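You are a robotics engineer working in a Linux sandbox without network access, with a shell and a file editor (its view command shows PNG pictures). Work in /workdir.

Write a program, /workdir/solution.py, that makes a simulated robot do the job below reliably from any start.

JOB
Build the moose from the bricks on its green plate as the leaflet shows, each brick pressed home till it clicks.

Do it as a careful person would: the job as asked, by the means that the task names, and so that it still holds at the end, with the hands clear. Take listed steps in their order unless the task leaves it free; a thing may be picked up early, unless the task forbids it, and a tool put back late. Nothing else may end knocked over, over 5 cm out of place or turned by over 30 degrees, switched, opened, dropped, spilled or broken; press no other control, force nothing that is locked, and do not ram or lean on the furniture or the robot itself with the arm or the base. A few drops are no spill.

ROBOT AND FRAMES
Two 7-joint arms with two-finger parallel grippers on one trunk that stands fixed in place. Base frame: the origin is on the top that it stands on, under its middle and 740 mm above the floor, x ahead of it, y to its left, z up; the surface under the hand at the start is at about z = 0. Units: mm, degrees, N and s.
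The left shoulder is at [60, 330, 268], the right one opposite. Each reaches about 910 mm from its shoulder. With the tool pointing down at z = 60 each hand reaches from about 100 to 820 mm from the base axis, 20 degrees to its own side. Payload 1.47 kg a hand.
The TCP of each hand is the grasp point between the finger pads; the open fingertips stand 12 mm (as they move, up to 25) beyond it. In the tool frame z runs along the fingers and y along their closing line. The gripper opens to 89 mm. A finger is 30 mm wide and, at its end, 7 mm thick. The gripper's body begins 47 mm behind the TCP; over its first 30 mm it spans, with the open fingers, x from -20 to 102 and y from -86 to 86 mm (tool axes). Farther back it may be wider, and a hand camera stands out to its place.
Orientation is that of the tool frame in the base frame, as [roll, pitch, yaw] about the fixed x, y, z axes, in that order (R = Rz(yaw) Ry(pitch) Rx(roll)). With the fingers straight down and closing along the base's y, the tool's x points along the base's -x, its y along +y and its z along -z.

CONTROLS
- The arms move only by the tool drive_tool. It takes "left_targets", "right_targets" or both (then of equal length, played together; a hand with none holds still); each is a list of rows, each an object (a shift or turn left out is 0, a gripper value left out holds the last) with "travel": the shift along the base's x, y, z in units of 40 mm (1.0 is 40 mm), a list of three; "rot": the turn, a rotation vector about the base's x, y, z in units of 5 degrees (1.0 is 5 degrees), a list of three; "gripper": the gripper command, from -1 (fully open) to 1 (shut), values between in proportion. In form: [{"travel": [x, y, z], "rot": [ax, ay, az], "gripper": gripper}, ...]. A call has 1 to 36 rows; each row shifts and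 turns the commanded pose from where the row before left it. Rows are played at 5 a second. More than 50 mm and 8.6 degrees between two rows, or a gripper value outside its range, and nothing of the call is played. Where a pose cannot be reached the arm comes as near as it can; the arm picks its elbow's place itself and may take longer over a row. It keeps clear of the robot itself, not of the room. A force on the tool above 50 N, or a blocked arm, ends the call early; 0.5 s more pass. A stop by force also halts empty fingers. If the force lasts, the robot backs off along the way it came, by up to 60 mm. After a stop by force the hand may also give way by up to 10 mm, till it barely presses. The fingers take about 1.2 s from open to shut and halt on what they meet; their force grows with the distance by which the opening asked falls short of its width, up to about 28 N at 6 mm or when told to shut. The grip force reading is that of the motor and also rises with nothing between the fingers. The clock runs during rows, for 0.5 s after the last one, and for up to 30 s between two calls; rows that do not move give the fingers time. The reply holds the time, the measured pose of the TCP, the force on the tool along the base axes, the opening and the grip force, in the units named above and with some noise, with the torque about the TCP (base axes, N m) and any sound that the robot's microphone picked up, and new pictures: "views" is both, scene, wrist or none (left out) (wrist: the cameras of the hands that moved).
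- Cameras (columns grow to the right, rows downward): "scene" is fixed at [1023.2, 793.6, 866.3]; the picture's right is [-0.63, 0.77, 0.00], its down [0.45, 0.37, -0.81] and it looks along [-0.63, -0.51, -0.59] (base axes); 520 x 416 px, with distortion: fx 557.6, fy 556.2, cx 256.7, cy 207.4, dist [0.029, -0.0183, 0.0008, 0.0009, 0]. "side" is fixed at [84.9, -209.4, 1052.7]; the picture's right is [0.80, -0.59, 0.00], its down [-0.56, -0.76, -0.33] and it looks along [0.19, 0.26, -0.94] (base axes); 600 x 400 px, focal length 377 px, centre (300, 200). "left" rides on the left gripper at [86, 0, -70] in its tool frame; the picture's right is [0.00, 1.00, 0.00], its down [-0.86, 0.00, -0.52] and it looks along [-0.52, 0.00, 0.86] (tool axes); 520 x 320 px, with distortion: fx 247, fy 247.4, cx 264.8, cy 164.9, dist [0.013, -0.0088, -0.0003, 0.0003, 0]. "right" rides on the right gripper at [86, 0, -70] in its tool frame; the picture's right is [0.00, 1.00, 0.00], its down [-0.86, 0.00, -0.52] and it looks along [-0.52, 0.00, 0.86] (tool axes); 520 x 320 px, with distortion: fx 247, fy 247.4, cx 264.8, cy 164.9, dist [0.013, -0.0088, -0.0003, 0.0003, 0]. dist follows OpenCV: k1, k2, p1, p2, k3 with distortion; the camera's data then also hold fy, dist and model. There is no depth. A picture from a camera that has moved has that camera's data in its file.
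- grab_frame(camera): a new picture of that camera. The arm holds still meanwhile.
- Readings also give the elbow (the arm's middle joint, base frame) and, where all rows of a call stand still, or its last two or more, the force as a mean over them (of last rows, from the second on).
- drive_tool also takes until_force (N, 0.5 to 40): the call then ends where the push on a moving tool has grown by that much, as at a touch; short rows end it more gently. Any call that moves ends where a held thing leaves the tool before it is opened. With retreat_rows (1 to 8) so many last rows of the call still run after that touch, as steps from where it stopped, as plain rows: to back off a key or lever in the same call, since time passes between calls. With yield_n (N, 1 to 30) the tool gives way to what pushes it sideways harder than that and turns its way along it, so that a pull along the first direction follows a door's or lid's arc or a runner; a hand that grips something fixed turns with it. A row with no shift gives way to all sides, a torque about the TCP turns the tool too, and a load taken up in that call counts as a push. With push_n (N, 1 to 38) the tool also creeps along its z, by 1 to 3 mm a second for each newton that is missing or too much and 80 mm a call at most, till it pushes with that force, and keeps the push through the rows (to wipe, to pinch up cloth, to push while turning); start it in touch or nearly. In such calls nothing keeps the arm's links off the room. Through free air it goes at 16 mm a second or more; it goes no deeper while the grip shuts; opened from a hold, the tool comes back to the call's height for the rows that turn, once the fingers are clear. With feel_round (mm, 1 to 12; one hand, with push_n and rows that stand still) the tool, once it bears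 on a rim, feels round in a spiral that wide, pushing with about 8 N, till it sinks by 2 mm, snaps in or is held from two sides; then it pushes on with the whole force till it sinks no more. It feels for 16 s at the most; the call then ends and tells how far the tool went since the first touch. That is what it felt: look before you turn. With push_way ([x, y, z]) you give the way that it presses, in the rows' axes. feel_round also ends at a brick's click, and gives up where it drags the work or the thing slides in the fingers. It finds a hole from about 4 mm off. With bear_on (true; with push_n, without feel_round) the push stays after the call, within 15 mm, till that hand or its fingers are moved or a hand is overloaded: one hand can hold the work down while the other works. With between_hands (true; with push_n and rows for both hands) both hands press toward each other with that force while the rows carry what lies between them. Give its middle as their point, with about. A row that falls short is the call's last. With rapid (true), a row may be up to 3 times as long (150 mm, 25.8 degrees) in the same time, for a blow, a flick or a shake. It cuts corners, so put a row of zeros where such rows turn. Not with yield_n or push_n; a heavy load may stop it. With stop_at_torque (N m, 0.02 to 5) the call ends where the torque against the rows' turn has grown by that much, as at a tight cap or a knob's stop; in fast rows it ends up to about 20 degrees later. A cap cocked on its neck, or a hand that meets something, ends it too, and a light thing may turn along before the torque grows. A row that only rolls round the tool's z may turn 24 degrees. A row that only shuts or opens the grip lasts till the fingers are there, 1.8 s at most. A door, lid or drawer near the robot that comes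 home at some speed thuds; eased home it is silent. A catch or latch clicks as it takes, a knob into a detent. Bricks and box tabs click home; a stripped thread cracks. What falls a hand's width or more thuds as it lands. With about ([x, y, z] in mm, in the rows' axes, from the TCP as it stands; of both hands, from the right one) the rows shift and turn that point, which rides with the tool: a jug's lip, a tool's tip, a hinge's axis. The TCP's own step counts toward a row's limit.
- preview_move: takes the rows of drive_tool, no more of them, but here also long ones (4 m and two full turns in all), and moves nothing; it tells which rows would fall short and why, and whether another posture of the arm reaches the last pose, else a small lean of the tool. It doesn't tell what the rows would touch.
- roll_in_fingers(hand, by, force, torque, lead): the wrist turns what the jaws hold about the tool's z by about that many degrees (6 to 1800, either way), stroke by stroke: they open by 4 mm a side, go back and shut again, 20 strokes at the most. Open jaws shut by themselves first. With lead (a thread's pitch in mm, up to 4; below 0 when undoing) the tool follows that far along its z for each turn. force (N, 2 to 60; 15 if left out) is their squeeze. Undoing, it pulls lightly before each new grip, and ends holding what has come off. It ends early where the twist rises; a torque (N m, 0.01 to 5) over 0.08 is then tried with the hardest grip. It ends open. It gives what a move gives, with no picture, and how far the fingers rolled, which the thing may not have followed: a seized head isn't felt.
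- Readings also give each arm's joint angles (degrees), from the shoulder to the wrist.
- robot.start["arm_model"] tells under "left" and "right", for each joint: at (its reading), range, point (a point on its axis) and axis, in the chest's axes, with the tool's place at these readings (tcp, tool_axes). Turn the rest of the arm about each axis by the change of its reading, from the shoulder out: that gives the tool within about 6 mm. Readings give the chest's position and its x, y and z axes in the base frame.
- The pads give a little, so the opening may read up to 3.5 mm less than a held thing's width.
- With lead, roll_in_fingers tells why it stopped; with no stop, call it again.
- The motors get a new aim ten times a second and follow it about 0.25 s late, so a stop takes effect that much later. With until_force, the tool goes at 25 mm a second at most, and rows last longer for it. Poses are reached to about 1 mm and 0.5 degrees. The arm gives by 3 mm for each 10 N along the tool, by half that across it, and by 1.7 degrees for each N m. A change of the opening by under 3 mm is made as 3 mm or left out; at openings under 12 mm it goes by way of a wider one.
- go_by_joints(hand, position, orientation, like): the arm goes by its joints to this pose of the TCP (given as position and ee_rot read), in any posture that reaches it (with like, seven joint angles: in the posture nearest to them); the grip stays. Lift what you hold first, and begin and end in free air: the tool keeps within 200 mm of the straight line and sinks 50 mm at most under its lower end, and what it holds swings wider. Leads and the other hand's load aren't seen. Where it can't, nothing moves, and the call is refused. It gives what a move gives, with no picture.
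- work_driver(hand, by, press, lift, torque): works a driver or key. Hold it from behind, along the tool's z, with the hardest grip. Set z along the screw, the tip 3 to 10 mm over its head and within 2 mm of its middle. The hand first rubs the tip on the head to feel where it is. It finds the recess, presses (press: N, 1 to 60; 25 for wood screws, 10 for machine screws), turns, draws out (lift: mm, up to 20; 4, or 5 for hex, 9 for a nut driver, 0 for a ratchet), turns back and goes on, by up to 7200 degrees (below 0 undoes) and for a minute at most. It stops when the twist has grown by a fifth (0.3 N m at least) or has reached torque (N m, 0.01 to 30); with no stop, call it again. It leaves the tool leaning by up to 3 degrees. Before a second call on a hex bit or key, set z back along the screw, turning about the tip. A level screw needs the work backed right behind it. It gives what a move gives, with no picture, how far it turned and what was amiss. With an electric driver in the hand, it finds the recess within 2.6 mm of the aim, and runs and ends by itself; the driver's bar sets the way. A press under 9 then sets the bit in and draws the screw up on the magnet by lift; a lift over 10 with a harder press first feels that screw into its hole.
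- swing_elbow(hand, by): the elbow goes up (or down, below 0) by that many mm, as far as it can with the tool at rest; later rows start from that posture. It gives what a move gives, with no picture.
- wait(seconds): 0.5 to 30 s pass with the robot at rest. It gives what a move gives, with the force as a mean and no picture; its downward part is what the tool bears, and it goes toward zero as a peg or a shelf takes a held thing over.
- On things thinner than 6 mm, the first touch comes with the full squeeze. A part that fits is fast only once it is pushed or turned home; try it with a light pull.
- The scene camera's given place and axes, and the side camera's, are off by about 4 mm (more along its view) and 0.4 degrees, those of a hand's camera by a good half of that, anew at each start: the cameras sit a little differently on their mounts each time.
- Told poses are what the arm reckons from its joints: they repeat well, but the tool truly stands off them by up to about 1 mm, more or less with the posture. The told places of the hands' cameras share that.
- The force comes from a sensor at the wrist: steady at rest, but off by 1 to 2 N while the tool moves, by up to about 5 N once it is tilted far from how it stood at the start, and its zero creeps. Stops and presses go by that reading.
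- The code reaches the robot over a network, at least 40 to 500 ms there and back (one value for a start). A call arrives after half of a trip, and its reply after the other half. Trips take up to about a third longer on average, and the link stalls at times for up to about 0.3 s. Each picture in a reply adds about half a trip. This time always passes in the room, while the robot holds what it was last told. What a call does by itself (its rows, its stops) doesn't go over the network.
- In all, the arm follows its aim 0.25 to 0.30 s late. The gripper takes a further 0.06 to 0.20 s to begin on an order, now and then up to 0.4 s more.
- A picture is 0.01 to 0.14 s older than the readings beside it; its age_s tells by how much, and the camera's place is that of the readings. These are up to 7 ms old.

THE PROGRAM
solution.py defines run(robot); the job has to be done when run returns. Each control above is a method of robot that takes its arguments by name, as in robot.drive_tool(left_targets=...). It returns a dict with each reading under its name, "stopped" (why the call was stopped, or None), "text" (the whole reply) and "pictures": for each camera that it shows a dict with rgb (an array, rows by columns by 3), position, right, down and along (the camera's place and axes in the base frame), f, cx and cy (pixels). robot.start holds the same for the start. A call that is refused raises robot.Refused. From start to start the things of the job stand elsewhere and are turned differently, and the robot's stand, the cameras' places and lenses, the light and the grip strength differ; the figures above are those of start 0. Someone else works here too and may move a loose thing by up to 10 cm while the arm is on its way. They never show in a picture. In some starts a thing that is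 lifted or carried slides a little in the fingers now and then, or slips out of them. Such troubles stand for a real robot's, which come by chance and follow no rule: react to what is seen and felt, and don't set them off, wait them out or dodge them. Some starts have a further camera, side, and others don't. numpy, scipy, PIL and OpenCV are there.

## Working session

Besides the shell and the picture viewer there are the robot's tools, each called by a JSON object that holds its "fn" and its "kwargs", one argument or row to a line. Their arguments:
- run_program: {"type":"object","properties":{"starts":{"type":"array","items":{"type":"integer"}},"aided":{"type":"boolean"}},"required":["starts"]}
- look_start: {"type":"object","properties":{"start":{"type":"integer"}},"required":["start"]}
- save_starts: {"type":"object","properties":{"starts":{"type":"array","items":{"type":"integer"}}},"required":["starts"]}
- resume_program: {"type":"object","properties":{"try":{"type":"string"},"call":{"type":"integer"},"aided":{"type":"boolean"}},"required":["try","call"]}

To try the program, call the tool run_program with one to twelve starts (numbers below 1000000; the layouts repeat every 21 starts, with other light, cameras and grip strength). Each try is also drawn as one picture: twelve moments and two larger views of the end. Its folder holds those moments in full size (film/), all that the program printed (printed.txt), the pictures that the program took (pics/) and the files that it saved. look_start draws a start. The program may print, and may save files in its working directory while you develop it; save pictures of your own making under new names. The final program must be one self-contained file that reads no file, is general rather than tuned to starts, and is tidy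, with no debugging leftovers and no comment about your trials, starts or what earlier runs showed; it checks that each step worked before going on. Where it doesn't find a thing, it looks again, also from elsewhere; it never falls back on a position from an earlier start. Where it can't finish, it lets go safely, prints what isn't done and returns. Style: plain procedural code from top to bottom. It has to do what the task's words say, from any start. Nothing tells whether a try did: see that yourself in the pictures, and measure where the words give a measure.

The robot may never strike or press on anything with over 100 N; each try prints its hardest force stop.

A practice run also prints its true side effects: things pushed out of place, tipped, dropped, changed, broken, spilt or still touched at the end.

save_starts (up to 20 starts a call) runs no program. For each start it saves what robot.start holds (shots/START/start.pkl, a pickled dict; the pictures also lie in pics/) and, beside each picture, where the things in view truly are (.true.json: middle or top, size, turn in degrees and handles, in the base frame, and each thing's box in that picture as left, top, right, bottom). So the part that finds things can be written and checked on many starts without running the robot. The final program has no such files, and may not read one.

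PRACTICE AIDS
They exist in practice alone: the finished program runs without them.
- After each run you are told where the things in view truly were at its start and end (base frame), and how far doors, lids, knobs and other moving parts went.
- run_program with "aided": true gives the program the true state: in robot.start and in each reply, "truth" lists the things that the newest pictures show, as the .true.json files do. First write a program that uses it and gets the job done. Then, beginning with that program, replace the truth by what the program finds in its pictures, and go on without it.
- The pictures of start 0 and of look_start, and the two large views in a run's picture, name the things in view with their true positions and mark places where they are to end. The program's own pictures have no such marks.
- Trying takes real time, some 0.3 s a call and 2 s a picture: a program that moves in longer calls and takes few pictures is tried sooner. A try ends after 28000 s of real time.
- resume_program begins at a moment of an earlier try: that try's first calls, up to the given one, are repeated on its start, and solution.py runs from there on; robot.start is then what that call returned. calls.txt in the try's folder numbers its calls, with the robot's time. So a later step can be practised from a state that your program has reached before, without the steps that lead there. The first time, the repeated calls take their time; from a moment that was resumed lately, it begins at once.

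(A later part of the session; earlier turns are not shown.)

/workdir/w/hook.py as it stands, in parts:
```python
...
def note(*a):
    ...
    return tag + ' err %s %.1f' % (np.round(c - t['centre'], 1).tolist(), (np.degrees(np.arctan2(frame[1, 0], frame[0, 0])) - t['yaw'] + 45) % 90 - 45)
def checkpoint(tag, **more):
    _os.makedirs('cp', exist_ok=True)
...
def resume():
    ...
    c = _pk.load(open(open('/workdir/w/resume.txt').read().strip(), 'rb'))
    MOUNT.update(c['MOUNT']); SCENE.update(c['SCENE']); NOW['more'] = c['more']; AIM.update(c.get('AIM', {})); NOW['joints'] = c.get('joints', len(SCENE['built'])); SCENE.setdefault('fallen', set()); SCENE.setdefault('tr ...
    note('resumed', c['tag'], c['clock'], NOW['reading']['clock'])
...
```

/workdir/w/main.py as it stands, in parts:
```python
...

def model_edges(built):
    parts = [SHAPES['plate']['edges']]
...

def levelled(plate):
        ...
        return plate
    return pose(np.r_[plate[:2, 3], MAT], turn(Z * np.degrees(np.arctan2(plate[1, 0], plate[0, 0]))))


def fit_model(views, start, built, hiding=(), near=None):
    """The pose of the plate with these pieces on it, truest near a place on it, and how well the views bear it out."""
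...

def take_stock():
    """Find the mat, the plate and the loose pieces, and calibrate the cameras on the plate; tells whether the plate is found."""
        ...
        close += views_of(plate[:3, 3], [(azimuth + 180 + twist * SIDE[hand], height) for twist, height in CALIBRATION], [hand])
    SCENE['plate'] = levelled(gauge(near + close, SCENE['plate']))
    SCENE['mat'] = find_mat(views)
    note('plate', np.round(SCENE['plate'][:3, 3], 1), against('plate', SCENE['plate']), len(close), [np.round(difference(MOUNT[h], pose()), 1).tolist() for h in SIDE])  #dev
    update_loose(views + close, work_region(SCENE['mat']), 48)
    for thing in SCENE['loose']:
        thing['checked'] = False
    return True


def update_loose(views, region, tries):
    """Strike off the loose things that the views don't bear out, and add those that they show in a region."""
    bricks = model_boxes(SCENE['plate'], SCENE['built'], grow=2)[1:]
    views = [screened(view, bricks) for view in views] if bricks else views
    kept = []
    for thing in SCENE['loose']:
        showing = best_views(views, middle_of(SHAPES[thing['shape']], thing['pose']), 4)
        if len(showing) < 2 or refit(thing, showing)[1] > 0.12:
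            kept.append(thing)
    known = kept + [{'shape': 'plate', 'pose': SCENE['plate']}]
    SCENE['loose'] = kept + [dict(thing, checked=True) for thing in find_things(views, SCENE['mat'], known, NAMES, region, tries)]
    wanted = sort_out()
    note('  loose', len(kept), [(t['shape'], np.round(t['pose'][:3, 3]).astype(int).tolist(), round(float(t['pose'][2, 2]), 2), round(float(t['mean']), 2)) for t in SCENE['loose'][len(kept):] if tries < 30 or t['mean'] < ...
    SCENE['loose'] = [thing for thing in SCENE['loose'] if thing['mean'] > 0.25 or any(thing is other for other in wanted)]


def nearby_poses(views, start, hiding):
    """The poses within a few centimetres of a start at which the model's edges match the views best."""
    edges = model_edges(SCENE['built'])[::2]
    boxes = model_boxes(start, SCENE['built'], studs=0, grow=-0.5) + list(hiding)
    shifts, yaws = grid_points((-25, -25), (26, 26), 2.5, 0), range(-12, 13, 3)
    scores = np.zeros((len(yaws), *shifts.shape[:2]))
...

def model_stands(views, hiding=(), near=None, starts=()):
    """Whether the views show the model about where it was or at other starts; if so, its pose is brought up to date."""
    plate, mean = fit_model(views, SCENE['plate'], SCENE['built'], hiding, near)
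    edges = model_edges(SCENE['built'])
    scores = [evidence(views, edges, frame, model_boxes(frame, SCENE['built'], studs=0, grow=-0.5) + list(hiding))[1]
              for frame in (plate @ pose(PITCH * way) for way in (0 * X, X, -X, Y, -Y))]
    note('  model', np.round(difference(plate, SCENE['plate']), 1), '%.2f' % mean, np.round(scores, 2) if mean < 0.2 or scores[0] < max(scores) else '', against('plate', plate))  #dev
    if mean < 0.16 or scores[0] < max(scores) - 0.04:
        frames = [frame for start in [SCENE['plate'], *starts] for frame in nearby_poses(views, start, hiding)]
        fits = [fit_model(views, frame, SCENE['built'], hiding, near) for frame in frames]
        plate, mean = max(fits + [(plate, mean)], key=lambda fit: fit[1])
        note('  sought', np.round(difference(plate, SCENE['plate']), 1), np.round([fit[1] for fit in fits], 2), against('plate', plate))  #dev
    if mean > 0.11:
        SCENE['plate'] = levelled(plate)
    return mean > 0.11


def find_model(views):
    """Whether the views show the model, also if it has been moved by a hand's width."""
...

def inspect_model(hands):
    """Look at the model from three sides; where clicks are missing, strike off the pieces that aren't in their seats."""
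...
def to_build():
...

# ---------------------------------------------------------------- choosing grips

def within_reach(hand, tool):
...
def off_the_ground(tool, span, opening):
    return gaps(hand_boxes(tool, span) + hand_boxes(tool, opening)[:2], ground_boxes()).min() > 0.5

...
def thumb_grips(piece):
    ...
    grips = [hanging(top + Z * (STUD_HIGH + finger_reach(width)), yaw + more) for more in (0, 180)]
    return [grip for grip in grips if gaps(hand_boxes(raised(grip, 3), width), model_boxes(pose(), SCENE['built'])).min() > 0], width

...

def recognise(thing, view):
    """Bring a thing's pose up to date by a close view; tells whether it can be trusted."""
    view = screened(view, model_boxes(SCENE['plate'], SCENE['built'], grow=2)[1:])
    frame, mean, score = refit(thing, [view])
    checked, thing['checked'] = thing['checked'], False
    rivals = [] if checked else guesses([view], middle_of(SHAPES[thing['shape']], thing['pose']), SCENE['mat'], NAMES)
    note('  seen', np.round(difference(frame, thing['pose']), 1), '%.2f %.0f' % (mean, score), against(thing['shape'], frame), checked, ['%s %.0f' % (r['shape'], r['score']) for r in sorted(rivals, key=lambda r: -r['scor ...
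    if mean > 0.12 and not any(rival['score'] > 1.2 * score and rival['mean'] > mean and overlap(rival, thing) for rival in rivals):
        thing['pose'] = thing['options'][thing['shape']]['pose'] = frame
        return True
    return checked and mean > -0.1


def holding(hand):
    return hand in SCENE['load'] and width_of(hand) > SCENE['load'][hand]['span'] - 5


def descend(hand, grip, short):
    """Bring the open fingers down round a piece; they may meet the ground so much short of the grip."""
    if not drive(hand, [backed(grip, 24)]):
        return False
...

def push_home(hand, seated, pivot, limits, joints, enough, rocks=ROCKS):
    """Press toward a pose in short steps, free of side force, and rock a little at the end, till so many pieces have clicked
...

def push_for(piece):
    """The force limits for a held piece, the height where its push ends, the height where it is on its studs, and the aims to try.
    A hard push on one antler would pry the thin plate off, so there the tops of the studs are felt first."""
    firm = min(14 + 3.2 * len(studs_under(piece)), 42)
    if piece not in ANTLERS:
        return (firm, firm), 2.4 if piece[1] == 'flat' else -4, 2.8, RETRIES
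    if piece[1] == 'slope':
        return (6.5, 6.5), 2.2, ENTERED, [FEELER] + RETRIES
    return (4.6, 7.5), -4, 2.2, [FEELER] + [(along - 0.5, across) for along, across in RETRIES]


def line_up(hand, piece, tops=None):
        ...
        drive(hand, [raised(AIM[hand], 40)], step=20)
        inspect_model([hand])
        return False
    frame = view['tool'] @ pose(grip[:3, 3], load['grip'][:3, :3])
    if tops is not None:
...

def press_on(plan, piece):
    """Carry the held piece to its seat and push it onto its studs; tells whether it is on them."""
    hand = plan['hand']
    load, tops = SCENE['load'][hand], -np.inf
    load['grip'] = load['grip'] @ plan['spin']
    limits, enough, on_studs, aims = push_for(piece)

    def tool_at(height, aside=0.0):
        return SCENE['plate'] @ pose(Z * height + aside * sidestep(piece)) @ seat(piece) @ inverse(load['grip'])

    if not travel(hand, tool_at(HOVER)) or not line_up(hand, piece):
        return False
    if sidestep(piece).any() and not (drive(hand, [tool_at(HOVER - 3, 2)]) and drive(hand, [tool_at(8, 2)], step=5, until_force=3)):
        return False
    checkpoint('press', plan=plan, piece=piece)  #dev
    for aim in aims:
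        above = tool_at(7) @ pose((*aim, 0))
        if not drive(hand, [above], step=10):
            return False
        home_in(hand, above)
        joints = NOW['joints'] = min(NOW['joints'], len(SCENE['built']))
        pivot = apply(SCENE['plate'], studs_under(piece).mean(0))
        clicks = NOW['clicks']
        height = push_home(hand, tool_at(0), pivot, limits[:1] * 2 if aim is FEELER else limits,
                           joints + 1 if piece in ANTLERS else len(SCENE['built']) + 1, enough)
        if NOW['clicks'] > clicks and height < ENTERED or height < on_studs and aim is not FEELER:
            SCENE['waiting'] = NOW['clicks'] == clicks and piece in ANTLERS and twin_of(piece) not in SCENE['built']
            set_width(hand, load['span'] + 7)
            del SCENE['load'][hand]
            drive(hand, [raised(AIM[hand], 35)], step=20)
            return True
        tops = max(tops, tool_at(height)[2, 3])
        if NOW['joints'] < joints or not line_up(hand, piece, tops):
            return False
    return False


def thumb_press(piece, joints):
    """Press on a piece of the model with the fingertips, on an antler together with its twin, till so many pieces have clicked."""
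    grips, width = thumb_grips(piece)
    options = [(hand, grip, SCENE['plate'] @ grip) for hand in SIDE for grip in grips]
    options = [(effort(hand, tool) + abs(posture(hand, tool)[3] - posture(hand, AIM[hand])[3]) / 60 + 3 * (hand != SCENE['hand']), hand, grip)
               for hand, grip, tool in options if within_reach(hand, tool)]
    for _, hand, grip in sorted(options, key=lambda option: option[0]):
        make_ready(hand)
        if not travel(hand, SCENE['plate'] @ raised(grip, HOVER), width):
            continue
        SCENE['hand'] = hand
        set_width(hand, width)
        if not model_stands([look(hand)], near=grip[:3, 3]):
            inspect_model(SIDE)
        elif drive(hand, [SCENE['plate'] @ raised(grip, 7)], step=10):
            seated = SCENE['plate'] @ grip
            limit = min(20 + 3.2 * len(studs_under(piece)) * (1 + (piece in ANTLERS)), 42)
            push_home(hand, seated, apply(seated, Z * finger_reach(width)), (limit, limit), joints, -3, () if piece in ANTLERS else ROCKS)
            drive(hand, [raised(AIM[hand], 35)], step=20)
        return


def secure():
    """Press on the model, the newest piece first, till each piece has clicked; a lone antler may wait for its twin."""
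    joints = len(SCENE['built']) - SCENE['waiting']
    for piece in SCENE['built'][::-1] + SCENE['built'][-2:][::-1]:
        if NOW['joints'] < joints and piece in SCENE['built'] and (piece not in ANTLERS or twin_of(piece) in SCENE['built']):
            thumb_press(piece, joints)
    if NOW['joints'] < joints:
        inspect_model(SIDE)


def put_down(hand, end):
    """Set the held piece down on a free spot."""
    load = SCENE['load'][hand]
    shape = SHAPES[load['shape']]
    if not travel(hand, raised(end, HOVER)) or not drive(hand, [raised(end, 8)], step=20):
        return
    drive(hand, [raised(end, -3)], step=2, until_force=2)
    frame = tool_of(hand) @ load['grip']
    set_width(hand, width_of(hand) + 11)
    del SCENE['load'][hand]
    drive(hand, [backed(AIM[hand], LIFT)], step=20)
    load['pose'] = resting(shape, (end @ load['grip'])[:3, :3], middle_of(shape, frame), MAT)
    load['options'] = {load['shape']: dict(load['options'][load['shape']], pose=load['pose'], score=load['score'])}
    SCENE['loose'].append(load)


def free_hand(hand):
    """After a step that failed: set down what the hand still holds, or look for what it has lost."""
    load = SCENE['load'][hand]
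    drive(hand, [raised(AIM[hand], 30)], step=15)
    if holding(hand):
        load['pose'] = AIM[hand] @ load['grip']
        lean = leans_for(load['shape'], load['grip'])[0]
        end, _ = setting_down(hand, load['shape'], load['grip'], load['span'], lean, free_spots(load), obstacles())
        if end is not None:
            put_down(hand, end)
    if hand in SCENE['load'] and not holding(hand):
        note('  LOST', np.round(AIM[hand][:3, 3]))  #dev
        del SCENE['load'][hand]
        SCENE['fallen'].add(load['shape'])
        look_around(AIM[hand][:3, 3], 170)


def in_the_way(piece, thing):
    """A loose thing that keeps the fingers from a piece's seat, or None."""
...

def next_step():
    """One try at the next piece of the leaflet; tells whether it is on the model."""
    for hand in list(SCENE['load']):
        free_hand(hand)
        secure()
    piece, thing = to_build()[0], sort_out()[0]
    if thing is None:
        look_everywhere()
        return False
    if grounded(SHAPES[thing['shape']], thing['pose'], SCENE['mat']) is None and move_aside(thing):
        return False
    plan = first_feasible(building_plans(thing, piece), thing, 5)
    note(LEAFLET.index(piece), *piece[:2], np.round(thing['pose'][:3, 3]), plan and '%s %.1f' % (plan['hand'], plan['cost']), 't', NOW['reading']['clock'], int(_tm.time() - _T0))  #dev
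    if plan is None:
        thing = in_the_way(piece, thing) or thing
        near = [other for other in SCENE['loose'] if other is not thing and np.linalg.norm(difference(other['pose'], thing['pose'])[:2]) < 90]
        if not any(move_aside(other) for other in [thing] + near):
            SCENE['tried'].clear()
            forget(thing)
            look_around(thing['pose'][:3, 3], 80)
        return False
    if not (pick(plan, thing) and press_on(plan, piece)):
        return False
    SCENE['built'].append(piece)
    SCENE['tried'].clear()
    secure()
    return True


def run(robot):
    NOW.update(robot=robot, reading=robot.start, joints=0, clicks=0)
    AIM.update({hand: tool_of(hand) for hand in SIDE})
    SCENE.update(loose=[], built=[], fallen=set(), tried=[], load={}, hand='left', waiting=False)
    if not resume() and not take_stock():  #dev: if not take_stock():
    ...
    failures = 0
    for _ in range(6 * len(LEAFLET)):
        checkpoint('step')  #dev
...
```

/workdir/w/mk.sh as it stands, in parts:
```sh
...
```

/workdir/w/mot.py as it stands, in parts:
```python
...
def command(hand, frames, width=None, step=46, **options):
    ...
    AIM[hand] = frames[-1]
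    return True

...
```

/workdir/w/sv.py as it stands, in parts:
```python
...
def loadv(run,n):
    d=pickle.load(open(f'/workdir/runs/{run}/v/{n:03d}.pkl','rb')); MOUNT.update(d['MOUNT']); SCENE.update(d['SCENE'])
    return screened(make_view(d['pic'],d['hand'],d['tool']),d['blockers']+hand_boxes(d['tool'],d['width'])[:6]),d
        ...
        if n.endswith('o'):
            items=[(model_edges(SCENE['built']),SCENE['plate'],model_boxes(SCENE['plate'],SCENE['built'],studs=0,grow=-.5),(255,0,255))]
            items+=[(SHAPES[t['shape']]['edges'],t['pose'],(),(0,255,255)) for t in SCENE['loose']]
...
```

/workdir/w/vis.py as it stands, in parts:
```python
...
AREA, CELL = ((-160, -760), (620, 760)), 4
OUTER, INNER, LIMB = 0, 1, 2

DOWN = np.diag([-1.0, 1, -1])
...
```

```bash
cd /workdir/w && cat > ed.py <<'EOF'
import re
def sub(f,a,b,n=1):
    s=open(f).read(); assert s.count(a)>=1,(f,a); assert n==0 or s.count(a)==n,(f,a,s.count(a)); open(f,'w').write(s.replace(a,b))
def fn(f,name,new):
    """replace a top-level function by new text (may be several functions or empty)"""
    s=open(f).read(); m=re.search(r'^def %s\(.*?(?=^def |^# ---|\Z)'%name,s,re.S|re.M); assert m,name
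    tail=m.end()==len(s)
    open(f,'w').write(s[:m.start()]+(new.strip('\n')+('\n' if tail else '\n\n\n') if new.strip() else '')+s[m.end():])
V,M,A='vis.py','mot.py','main.py'
EOF
python3 - <<'EOF'
from ed import *
fn(A,'model_edges','''
def model_edges():
    parts = []
    for name, frame in model_parts(pose()):
        edges = SHAPES[name]['edges']
        parts.append(np.c_[apply(frame, edges[:, :3]), (edges[:, 3:12].reshape(-1, 3) @ frame[:3, :3].T).reshape(-1, 9), edges[:, 12:]])
    return np.concatenate(parts)


def model_bulk(plate):
    """The boxes that hide the model's edges from each other."""
    return model_boxes(plate, studs=0, grow=-0.5)


def yaw_of(frame):
    return np.degrees(np.arctan2(frame[1, 0], frame[0, 0]))
''')
sub(A,"turn(Z * np.degrees(np.arctan2(plate[1, 0], plate[0, 0]))))","turn(Z * yaw_of(plate)))")
fn(A,'fit_model','''
def fit_model(views, start, hiding, near):
    """The model's pose, truest near a place on it, and how well the views bear it out."""
    def boxes(frame):
        return model_bulk(frame) + list(hiding)

    edges = model_edges()
    weighted = edges.copy()
    if near is not None:
        weighted[:, 13] *= 1.5 / (1 + (np.linalg.norm(edges[:, :3] - near, axis=1) / 45) ** 2)
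    frame = refine(views, weighted, levelled(start), [6, 6, 0.7, 0.2, 0.2, 6], (4, 3, 2, 1.5, 1, 1, 0.7), boxes)
    return frame, evidence(views, edges, frame, boxes(frame))[1]
''')
sub(A,'''def take_stock():''','''def firm_way_round(plate):
    """Of the plate's two ways round, the one in which a push on the first brick can't tip it over the mat's edge."""
    leaning = 1 if angle_between(plate[:3, 2], Z) > 2.5 else -1
    ways = [plate, plate @ pose(rotation=turn(Z * 180))]
    return max(ways, key=lambda way: leaning * off_mat(SCENE['mat'], (way @ seat(LEAFLET[0]))[:3, 3]))


def take_stock():''')
sub(A,"""    SCENE['plate'] = levelled(gauge(near + close, SCENE['plate']))
""","""    SCENE['plate'] = firm_way_round(levelled(gauge(near + close, SCENE['plate'])))
""")
fn(A,'update_loose','''
def update_loose(views, region, tries):
    """Strike off the loose things that the views don't bear out, and add those that they show in a region."""
    bricks, first = model_boxes(SCENE['plate'], grow=2)[1:], not SCENE['loose'] + SCENE['built']
    views = [screened(view, bricks) for view in views] if bricks else views
    for thing in SCENE['loose']:
        showing = best_views(views, middle_of(SHAPES[thing['shape']], thing['pose']), 4)
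        if len(showing) > 1 and refit(thing, showing)[1] < 0.12:
            forget(thing)
    known = SCENE['loose'] + [{'shape': 'plate', 'pose': SCENE['plate']}]
    found = find_things(views, SCENE['mat'], known, () if first else in_doubt(), region, tries)
    SCENE['loose'] += [dict(thing, checked=not first) for thing in found]
    wanted = sort_out()
    note('  loose', len(known) - 1, [brief(t) for t in SCENE['loose'][len(known) - 1:] if tries < 30 or t['mean'] < 0.2], 'missing', [LEAFLET.index(p) for p, t in zip(to_build(), wanted) if not t])  #dev
    SCENE['loose'] = [thing for thing in SCENE['loose'] if thing['mean'] > 0.25 or any(thing is other for other in wanted)]
''')
sub(A,"""    for thing in SCENE['loose']:
        thing['checked'] = False
    return True""","    return True")
sub(A,"""    edges = model_edges(SCENE['built'])[::2]
    boxes = model_boxes(start, SCENE['built'], studs=0, grow=-0.5) + list(hiding)
""","""    edges, boxes = model_edges()[::2], model_bulk(start) + list(hiding)
""")
fn(A,'model_stands','''
def model_stands(views, hiding=(), near=None, starts=()):
    """Whether the views show the model about where it was or at other starts; if so, its pose is brought up to date.
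    The studs also match a whole pitch away, so a new place has to match clearly better than the old one."""
    plate, mean = fit_model(views, SCENE['plate'], hiding, near)
    edges, needed = model_edges(), 0.07
    beside = max(evidence(views, edges, frame, model_bulk(frame) + list(hiding))[1] for frame in (plate @ pose(PITCH * way) for way in (X, -X, Y, -Y)))
    note('  model', np.round(difference(plate, SCENE['plate']), 1), '%.2f %.2f' % (mean, beside), against('plate', plate))  #dev
    if mean < max(0.2, beside + 0.03):
        frames = [frame for start in [SCENE['plate'], *starts] for frame in nearby_poses(views, start, hiding)]
        other, better = max((fit_model(views, frame, hiding, near) for frame in frames), key=lambda fit: fit[1])
        if better > mean + 0.04:
            note('  sought', np.round(difference(other, SCENE['plate']), 1), '%.2f' % better, against('plate', other))  #dev
            plate, mean, needed = other, better, 0.2 if len(views) == 1 else 0.1
    if mean > needed:
        SCENE['plate'] = levelled(plate)
    return mean > needed
''')
fn(A,'inspect_model','''
def unexplained(view):
    """The view without the outlines of the things that are known for sure."""
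    free, bulk = np.ones(view['depth'].shape, np.uint8), model_bulk(SCENE['plate'])
    for name, frame in model_parts(SCENE['plate']) + [(thing['shape'], thing['pose']) for thing in SCENE['loose'] if thing['mean'] > SURE]:
        edges = SHAPES[name]['edges']
        columns, rows = np.rint(outline(view, edges[edges[:, 15] > 0], frame, bulk)[1]).astype(int).T
        free[rows, columns] = 0
    free = cv2.erode(free, cv2.getStructuringElement(cv2.MORPH_ELLIPSE, (5, 5)))[..., None]
    return dict(view, field=view['field'] * free, tensor=view['tensor'] * free)


def perches():
    """Where a fallen piece may lie on, against or beside the model: a place, how far around it, the ground's height and a tilt."""
    plate, level = SCENE['plate'], np.eye(3)
    for x, y in product((-1, 0, 1), (-1, 1)):
        place = apply(plate, np.array([70 * x, 35 * y, 0]))
        tilts = [level] + [turn(15 * np.cross(Z, plate[:3, :3] @ outward)) for outward in (x * X, y * Y) if outward.any()]
        yield from [(place, 40, place[2], tilt) for tilt in tilts] + [(place, 40, place[2] + THIN + STUD_HIGH, level)]
    taken = np.concatenate([np.zeros((1, 3))] + [studs_under(piece) for piece in SCENE['built']])
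    for name, frame in model_parts(pose())[1:]:
        bare = [stud for stud in apply(frame, SHAPES[name]['studs']) if np.linalg.norm(taken - stud, axis=1).min() > 5]
        if len(bare) > 1:
            place = apply(plate, np.mean(bare, 0))
            yield place, np.ptp(bare, axis=0).max() / 2 + 12, place[2] + STUD_HIGH, level


def find_stray(views, name):
    """The likeliest pose of a piece that has fallen onto the model or close to it."""
    shape, bulk = SHAPES[name], model_bulk(SCENE['plate'])
    body = dict(shape, edges=shape['edges'][shape['edges'][:, 15] > 0])
    views = [unexplained(view) for view in views]
    showing = [screened(view, bulk[1:]) for view in views]
    rough = [search(showing, body, [resting(shape, tilt @ spin, place, ground) for spin in spins], shift)
             for place, shift, ground, tilt in perches() for spins in lies(shape, True)]
    found = []
    for _, start in sorted(rough, key=lambda item: -item[0])[:12]:
        frame = refine(views, shape['edges'], start, [5, 5, 3, 6, 6, 10], (2.5, 2, 1.5, 1, 1), lambda _: bulk)
        score, mean = evidence(views, shape['edges'], frame, bulk)
        flat = grounded(shape, frame, SCENE['mat'])
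        found.append({'shape': name, 'pose': frame if flat is None else flat, 'score': score, 'mean': mean})
    note('  stray', [brief(t) + (round(float(t['score'])),) for t in sorted(found, key=lambda guess: -guess['score'])[:2]])  #dev
    return max(found, key=lambda guess: guess['score'])


def inspect_model(hands=SIDE):
    """Look at the model from three sides, for its place and for pieces that have fallen onto it."""
    views = views_around(SCENE['plate'][:3, 3], hands)
    if views and find_model(views) and not SCENE['load']:
        for name in in_doubt():
            guess = find_stray(views, name)
            if guess['mean'] > 0.08:
                SCENE['loose'] = [thing for thing in SCENE['loose'] if thing['mean'] > SURE or not overlap(thing, guess)]
                SCENE['loose'].append(dict(guess, options={name: guess}, tint=None, checked=True))
''')
sub(A,'''# ---------------------------------------------------------------- choosing grips
''','''def in_doubt():
    """The shapes of the pieces still to be built that aren't clearly seen anywhere."""
    return sorted({piece[1] for piece, thing in zip(to_build(), sort_out()) if not thing or thing['options'][piece[1]]['mean'] < SURE})


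# ---------------------------------------------------------------- choosing grips
''')
sub(V,"OUTER, INNER, LIMB = 0, 1, 2\n","OUTER, INNER, LIMB = 0, 1, 2\nSURE = 0.16\n")
sub(A,"hand_boxes(tool, opening)[:2], ground_boxes()).min() > 0.5","hand_boxes(tool, opening)[:2], ground_boxes() + shape_boxes('plate', SCENE['plate'])).min() > 0.5")
sub(A,"gaps(hand_boxes(raised(grip, 3), width), model_boxes(pose(), SCENE['built'])).min() > 0], width","gaps(hand_boxes(raised(grip, 5), width), model_boxes(pose())).min() > 0], width")
fn(A,'recognise','''
def recognise(thing, view):
    """Bring a thing's pose up to date by a close view; tells whether it can be trusted."""
    view = screened(view, model_boxes(SCENE['plate'], grow=2)[1:])
    frame, mean, score = refit(thing, [view])
    checked, thing['checked'] = thing['checked'], False
    rivals = [] if checked else guesses([view], middle_of(SHAPES[thing['shape']], thing['pose']), SCENE['mat'])
    note('  seen', np.round(difference(frame, thing['pose']), 1), '%.2f %.0f' % (mean, score), against(thing['shape'], frame), checked, ['%s %.0f' % (r['shape'], r['score']) for r in sorted(rivals, key=lambda r: -r['score']) if overlap(r, thing)][:2])  #dev
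    rivals = [rival for rival in rivals if overlap(rival, thing) and not coincide(rival, thing['shape'], frame)]
    if mean > 0.12 and not any(rival['score'] > 1.2 * score and rival['mean'] > mean for rival in rivals):
        thing['pose'] = thing['options'][thing['shape']]['pose'] = frame
        return True
    return checked and mean > -0.1


def coincide(guess, name, frame):
    hull = SHAPES[name]['hull']
    apart = np.linalg.norm(apply(guess['pose'], hull)[:, None] - apply(frame, hull), axis=-1)
    return guess['shape'] == name and apart.min(0).max() < 3.5
''')
fn(A,'push_home','''
def push_home(hand, seated, pivot, limits, joints, enough, rocks):
    """Press toward a pose in short steps, free of side force, and rock a little at the end, till so many pieces have clicked
    or the tool is low enough. Tells its height over the pose, or None if it met nothing.
    The force goes from the first limit to the second only as the studs enter."""
    normal, start, zero = SCENE['plate'][:3, 2], tool_of(hand)[:3, 3], force_of(hand)
    outward = turn(Z * posture(hand, seated)[1]) @ X
    rocks, height = list(rocks), (start - seated[:3, 3]) @ normal
    depth, slant = height - max(-1.5, 5 - limits[1] / 2.8, 3.3 - 10 * (limits[0] == limits[1])), min(limits[0] / 15, 1.2)
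    force, rock, hardest = np.zeros(3), np.zeros(3), 0
    log = []  #dev
    for _ in range(24):
        aside = 0.25 * force - 0.6 * (tool_of(hand)[:3, 3] - start) - slant * outward
        step = aside - normal * (aside @ normal + depth)
        went = command(hand, [pose(pivot + step, turn(rock)) @ pose(-pivot) @ AIM[hand]], step=3.5)
        height, force, rock = (tool_of(hand) - seated)[:3, 3] @ normal, force_of(hand) - zero, np.zeros(3)
        limit, hardest = np.interp(-height, [-ENTERED - 0.25, -ENTERED + 0.25], limits), max(hardest, force @ normal)
        if not log: at = (inverse(seated) @ tool_of(hand))[:2, 3]  #dev
        log.append(('%.1f/%.0f' if limits[0] > 9 else '%.1f/%.1f') % (height, force @ normal) + 'r' * int(0 < len(rocks) < len(ROCKS)) + NOW['sounds'][6:].upper())  #dev
        if not went or NOW['joints'] >= joints or 'pop' in NOW['sounds'] or height < enough or np.linalg.norm(force[:2]) > 4 + limit / 7:
            break
        if force @ normal > 0.87 * limit:
            if not rocks or height > 2:
                break
            rock = 0.7 * rocks.pop(0)
        depth = np.clip(0.4 * (limit - force @ normal), 0, 3.4)
        slant = 0.25 * depth
    note('  push', ' '.join(log), 'at', np.round(at, 1), 'drift', np.round(tool_of(hand)[:2, 3] - start[:2], 1), np.round(force[:2], 1))  #dev
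    command(hand, [pose(tool_of(hand)[:3, 3] + 0.15 * force * [1, 1, 0], seated[:3, :3])], step=6)
    return height if hardest > 1.2 else None
''')
fn(A,'push_for','''
def push_for(piece):
    """The force limits for a held piece, the height where its push ends, the height where it is on its studs, and the aims to try.
    A hard push on one antler would pry the thin plate off, so antlers are felt onto their studs and later pressed home in pairs."""
    firm = min(14 + 3.2 * len(studs_under(piece)), 38)
    if piece not in ANTLERS:
        return ((firm, firm), 2.4, 2.8, RETRIES) if piece[1] == 'flat' else ((firm, firm), -4, 2.2, RETRIES)
    aims = [FEELER] + [(along - 0.4, across) for along, across in RETRIES + WIDER]
    return ((1.8, 4.8), 2.2, ENTERED, aims) if piece[1] == 'slope' else ((1.8, 6), 0.9, 3.1, aims)
''')
sub(A,"        inspect_model([hand])\n        return False\n    frame","        inspect_model([hand])\n        return False\n    frame")
fn(A,'press_on','''
def press_on(plan, piece):
    """Carry the held piece to its seat and push it onto its studs; tells whether it is on them."""
    hand = plan['hand']
    load, tops = SCENE['load'][hand], -np.inf
    load['grip'] = load['grip'] @ plan['spin']
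    limits, enough, on_studs, aims = push_for(piece)

    def tool_at(height, aside=0.0):
        return SCENE['plate'] @ pose(Z * height + aside * sidestep(piece)) @ seat(piece) @ inverse(load['grip'])

    if not (travel(hand, tool_at(HOVER)) and line_up(hand, piece) and ease_down(hand, tool_at(HOVER, 2), tool_at(8.5, 2))):
        return False
    checkpoint('press', plan=plan, piece=piece)  #dev
    for aim in aims:
        above = tool_at(7.5 if aim is FEELER else 7) @ pose((*aim, 0))
        if not drive(hand, [above], step=10):
            return False
        home_in(hand, above)
        joints = NOW['joints'] = min(NOW['joints'], len(SCENE['built']))
        pivot, clicks = apply(SCENE['plate'], studs_under(piece).mean(0)), NOW['clicks']
        if piece in ANTLERS:
            height = push_home(hand, tool_at(0), pivot, (2, 2) if aim is FEELER else limits, joints + 1, enough, [])
        else:
            height = push_home(hand, tool_at(0), pivot, limits, len(SCENE['built']) + 1, enough, ROCKS)
        if height is None or not holding(hand):
            return False
        if NOW['clicks'] > clicks and height < ENTERED or height < on_studs and aim is not FEELER:
            SCENE['built'].append(piece)
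            if NOW['clicks'] == clicks:
                SCENE['proud'][piece] = max(height, 0)
            set_width(hand, load['span'] + 7)
            del SCENE['load'][hand]
            drive(hand, [raised(AIM[hand], 35)], step=20)
            return True
        tops = max(tops, tool_at(height)[2, 3])
        if NOW['joints'] < joints or not line_up(hand, piece, tops):
            return False
    return False


def ease_down(hand, start, end):
    """Lower the hand toward the model so slowly that a touch does no harm; tells whether the way was free."""
    return drive(hand, [start], step=20) and drive(hand, [end], step=3, until_force=3)


def hover_over(grips, width):
    """Bring a hand over one of these poses on the model and check the model's place by a look; tells the hand and the pose."""
    options = [(hand, grip, SCENE['plate'] @ grip) for hand in SIDE for grip in grips]
    options = [(effort(hand, tool) + abs(posture(hand, tool)[3] - posture(hand, AIM[hand])[3]) / 60 + 3 * (hand != SCENE['hand']), hand, grip)
               for hand, grip, tool in options if within_reach(hand, tool) and hand not in SCENE['load']]
    for _, hand, grip in sorted(options, key=lambda option: option[0]):
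        make_ready(hand)
        if travel(hand, SCENE['plate'] @ raised(grip, HOVER), width):
            SCENE['hand'] = hand
            set_width(hand, width)
            if model_stands([look(hand)], near=grip[:3, 3]):
                return hand, grip
            inspect_model()
    return None, None
''')
fn(A,'thumb_press','''
def thumb_press(piece, joints):
    """Press on a piece of the model with the fingertips, on an antler together with its twin, till so many pieces have clicked."""
    grips, width = thumb_grips(piece)
    hand, grip = hover_over(grips, width)
    if hand is None:
        return
    pressed = [piece, twin_of(piece)] if piece in ANTLERS else [piece]
    seated, limit = SCENE['plate'] @ grip, min(20 + 3.2 * len(studs_under(piece)) * len(pressed), 40)
    height, clicks = None, NOW['clicks']
    if ease_down(hand, backed(seated, HOVER), backed(seated, 8)):
        rocks = [] if piece in ANTLERS else ROCKS
        height = push_home(hand, seated, apply(seated, Z * finger_reach(width)), (limit, limit), joints, -3.5, rocks)
    drive(hand, [raised(AIM[hand], 35)], step=20)
    for one in pressed:
        unclicked = SCENE['proud'].pop(one, None) is not None
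        if NOW['clicks'] == clicks and not bears(one) and (unclicked or NOW['joints'] < clicks_due()) and (height is None or height > 3):
            strike_off(one, height)


def strike_off(piece, height):
    """Count a piece as loose again: it stands on the tops of its studs, or, with no height, it is gone from its seat."""
    note('  STRUCK', LEAFLET.index(piece), height)  #dev
    SCENE['built'].remove(piece)
    if height is not None:
        guess = {'shape': piece[1], 'pose': SCENE['plate'] @ raised(seat(piece), STUD_HIGH), 'score': 1, 'mean': 0.25}
        SCENE['loose'].append(dict(guess, options={piece[1]: guess}, tint=np.log(COLOURS[piece[0]]), checked=True))


def clicks_due():
    """How many pieces should have clicked by now; a lone antler may wait for its twin."""
    return len(SCENE['built']) - sum(piece in ANTLERS and twin_of(piece) not in SCENE['built'] for piece in SCENE['proud'])
''')
fn(A,'secure','''
def secure():
    """Press on the model, the newest piece first, till each piece has clicked."""
    newest = SCENE['built'][::-1]
    for piece in newest[:1] + newest + newest[:2]:
        if NOW['joints'] < clicks_due() and piece in SCENE['built'] and (piece not in ANTLERS or twin_of(piece) in SCENE['built']):
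            thumb_press(piece, clicks_due())


def plate_site():
    """A pose for the plate wholly on the mat, near by and clear of the loose things, or None."""
    plate, shape, rated = SCENE['plate'], SHAPES['plate'], []
    points = np.concatenate([apply(thing['pose'], SHAPES[thing['shape']]['hull']) for thing in SCENE['loose']] + [np.zeros((1, 3))])
    for place, more in product(grid_points((250, -240), (390, 250), 15, MAT).reshape(-1, 3), (0, 12, -12, 24, -24)):
        site = pose(place, turn(Z * (yaw_of(plate) + more)))
        free = footprint(shape, site, points).min()
        if free > 10 and off_mat(SCENE['mat'], apply(site, corners(shape))).max() < 0:
            rated.append((np.linalg.norm(place - plate[:3, 3]) + abs(more) - 3 * min(free, 25), site))
    return min(rated, key=lambda item: item[0])[1] if rated else None


def shift_plate():
    """A plate that lies across the mat's edge tips under a push, so it is carried onto the mat by the newest brick on it."""
    piece, site = SCENE['built'][-1], plate_site()
    if site is None:
        return
    span = 2 * SHAPES[piece[1]]['half'][1]
    grips = [seat(piece) @ grip for grip in building_grips(piece)]
    hand, grip = hover_over([grip for grip in grips if room(SCENE['plate'] @ grip, span + 4, span + 10, obstacles()) > 1], span + 10)
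    note('  shift', hand, np.round(difference(site, SCENE['plate'])))  #dev
    if hand is None:
        return
    start, end = SCENE['plate'] @ grip, site @ grip
    way = [raised(start, LIFT + MAT), raised(end, LIFT), raised(end, 8)]
    if in_reach(hand, [start] + way) and descend(hand, start, 0):
        set_width(hand, span - 8)
        if abs(width_of(hand) - span + 1) < 2.5 and drive(hand, way, step=12):
            drive(hand, [raised(end, -3)], step=2, until_force=2)
        SCENE['plate'] = levelled(tool_of(hand) @ inverse(grip))
        set_width(hand, span + 10)
    drive(hand, [raised(AIM[hand], LIFT)], step=20)
    inspect_model()
''')
sub(A,"""        SCENE['fallen'].add(load['shape'])
        look_around(AIM[hand][:3, 3], 170)
""","""        look_around(AIM[hand][:3, 3], 180)
        if load['shape'] in in_doubt():
            inspect_model()
""")
fn(A,'next_step','''
def next_step():
    """One try at the next piece of the leaflet; tells whether it is on the model."""
    for hand in list(SCENE['load']):
        free_hand(hand)
        secure()
    overhang = off_mat(SCENE['mat'], apply(SCENE['plate'], corners(SHAPES['plate']))).max()
    if overhang > 15 and 0 < len(SCENE['built']) <= min(NOW['joints'], 7):
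        shift_plate()
    if sort_out()[0] is None:
        inspect_model()
    piece, thing = to_build()[0], sort_out()[0]
    if thing is None:
        look_everywhere()
        return False
    if grounded(SHAPES[thing['shape']], thing['pose'], SCENE['mat']) is None and move_aside(thing):
        return False
    plan = first_feasible(building_plans(thing, piece), thing, 5) if in_the_way(piece, thing, 0) is None else None
    note(LEAFLET.index(piece), *piece[:2], np.round(thing['pose'][:3, 3]), plan and '%s %.1f' % (plan['hand'], plan['cost']), 't', NOW['reading']['clock'], int(_tm.time() - _T0))  #dev
    if plan is None:
        thing = in_the_way(piece, thing, 6) or thing
        near = [other for other in SCENE['loose'] if other is not thing and np.linalg.norm(difference(other['pose'], thing['pose'])[:2]) < 90]
        if not any(move_aside(other) for other in [thing] + near):
            SCENE['tried'].clear()
            forget(thing)
            look_around(thing['pose'][:3, 3], 80)
        return False
    if not (pick(plan, thing) and press_on(plan, piece)):
        return False
    SCENE['tried'].clear()
    secure()
    return piece in SCENE['built']
''')
fn(A,'in_the_way','''
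def in_the_way(piece, thing, parts):
    """A loose thing that keeps a piece, with so many parts of the hand, from its seat, or None."""
    end = SCENE['plate'] @ seat(piece) @ building_grips(piece)[0]
    boxes = hand_boxes(end, 2 * SHAPES[piece[1]]['half'][1] + 7)[:parts] + shape_boxes(piece[1], SCENE['plate'] @ seat(piece))
    return next((other for other in SCENE['loose'] if other is not thing and gaps(boxes, shape_boxes(other['shape'], other['pose'])).min() < 2), None)
''')
sub(A,"SCENE.update(loose=[], built=[], fallen=set(), tried=[], load={}, hand='left', waiting=False)","SCENE.update(loose=[], built=[], proud={}, tried=[], load={}, hand='left')")
sub(A,"""    for hand in list(SCENE['load']):
        free_hand(hand)
    for hand in SIDE:
        park(hand)
    for piece""","""    for hand in list(SCENE['load']):
        free_hand(hand)
    if not to_build():
        thumb_press(LEAFLET[-1], np.inf)
        secure()
    for hand in SIDE:
        park(hand)
    for piece""")
sub(A,"for _ in range(6 * len(LEAFLET)):","for _ in range(8 * len(LEAFLET)):")
sub('hook.py',"SCENE.setdefault('fallen', set()); SCENE.setdefault('tried', []); SCENE.setdefault('waiting', False);","SCENE.setdefault('proud', {}); SCENE.setdefault('tried', []);")
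sub('hook.py',"def checkpoint(","""def brief(t):
    return (t['shape'], np.round(middle_of(SHAPES[t['shape']], t['pose'])).astype(int).tolist(), round(float(angle_between(t['pose'][:3, 2], Z))), round(float(t['mean']), 2))
def checkpoint(""")
sub('sv.py',"SCENE.update(d['SCENE'])","SCENE.update({'proud':{}},**d['SCENE'])")
for f in ('sv.py','sv2.py','sv3.py'):
    s=open(f).read(); s=s.replace("model_edges(SCENE['built'])","model_edges()").replace(",SCENE['built'],studs=0",",studs=0"); open(f,'w').write(s)
EOF
./mk.sh; grep -n "inspect_model" main.py; cat t22.py | head -40
```

```text
243:def inspect_model(hands=SIDE):
668:        inspect_model([hand])
736:            inspect_model()
813:    inspect_model()
847:            inspect_model()
876:        inspect_model()
from sv import *
import solution as S, time
S.note=lambda *a: print(*a)
for r,ns in [(44,[100]),(44,[101,102,103]),(47,[99]),(47,[100,101,102]),(48,[121]),(48,[122,123,124])]:
    L=[loadv('018_start%d'%r,n) for n in ns]; vs=[l[0] for l in L]; d=L[-1][1]
    S.NOW['truth']=d['truth']; t=time.time()
    hid=[b for h,l in SCENE['load'].items() if h==vs[0]['hand'] for b in shape_boxes(l['shape'],vs[0]['tool']@l['grip'],grow=.5)] if len(vs)==1 else ()
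    print(r,ns,len(SCENE['built']))
    print(model_stands(vs,hid) if len(vs)==1 else find_model(vs),'%.1fs'%(time.time()-t))
```

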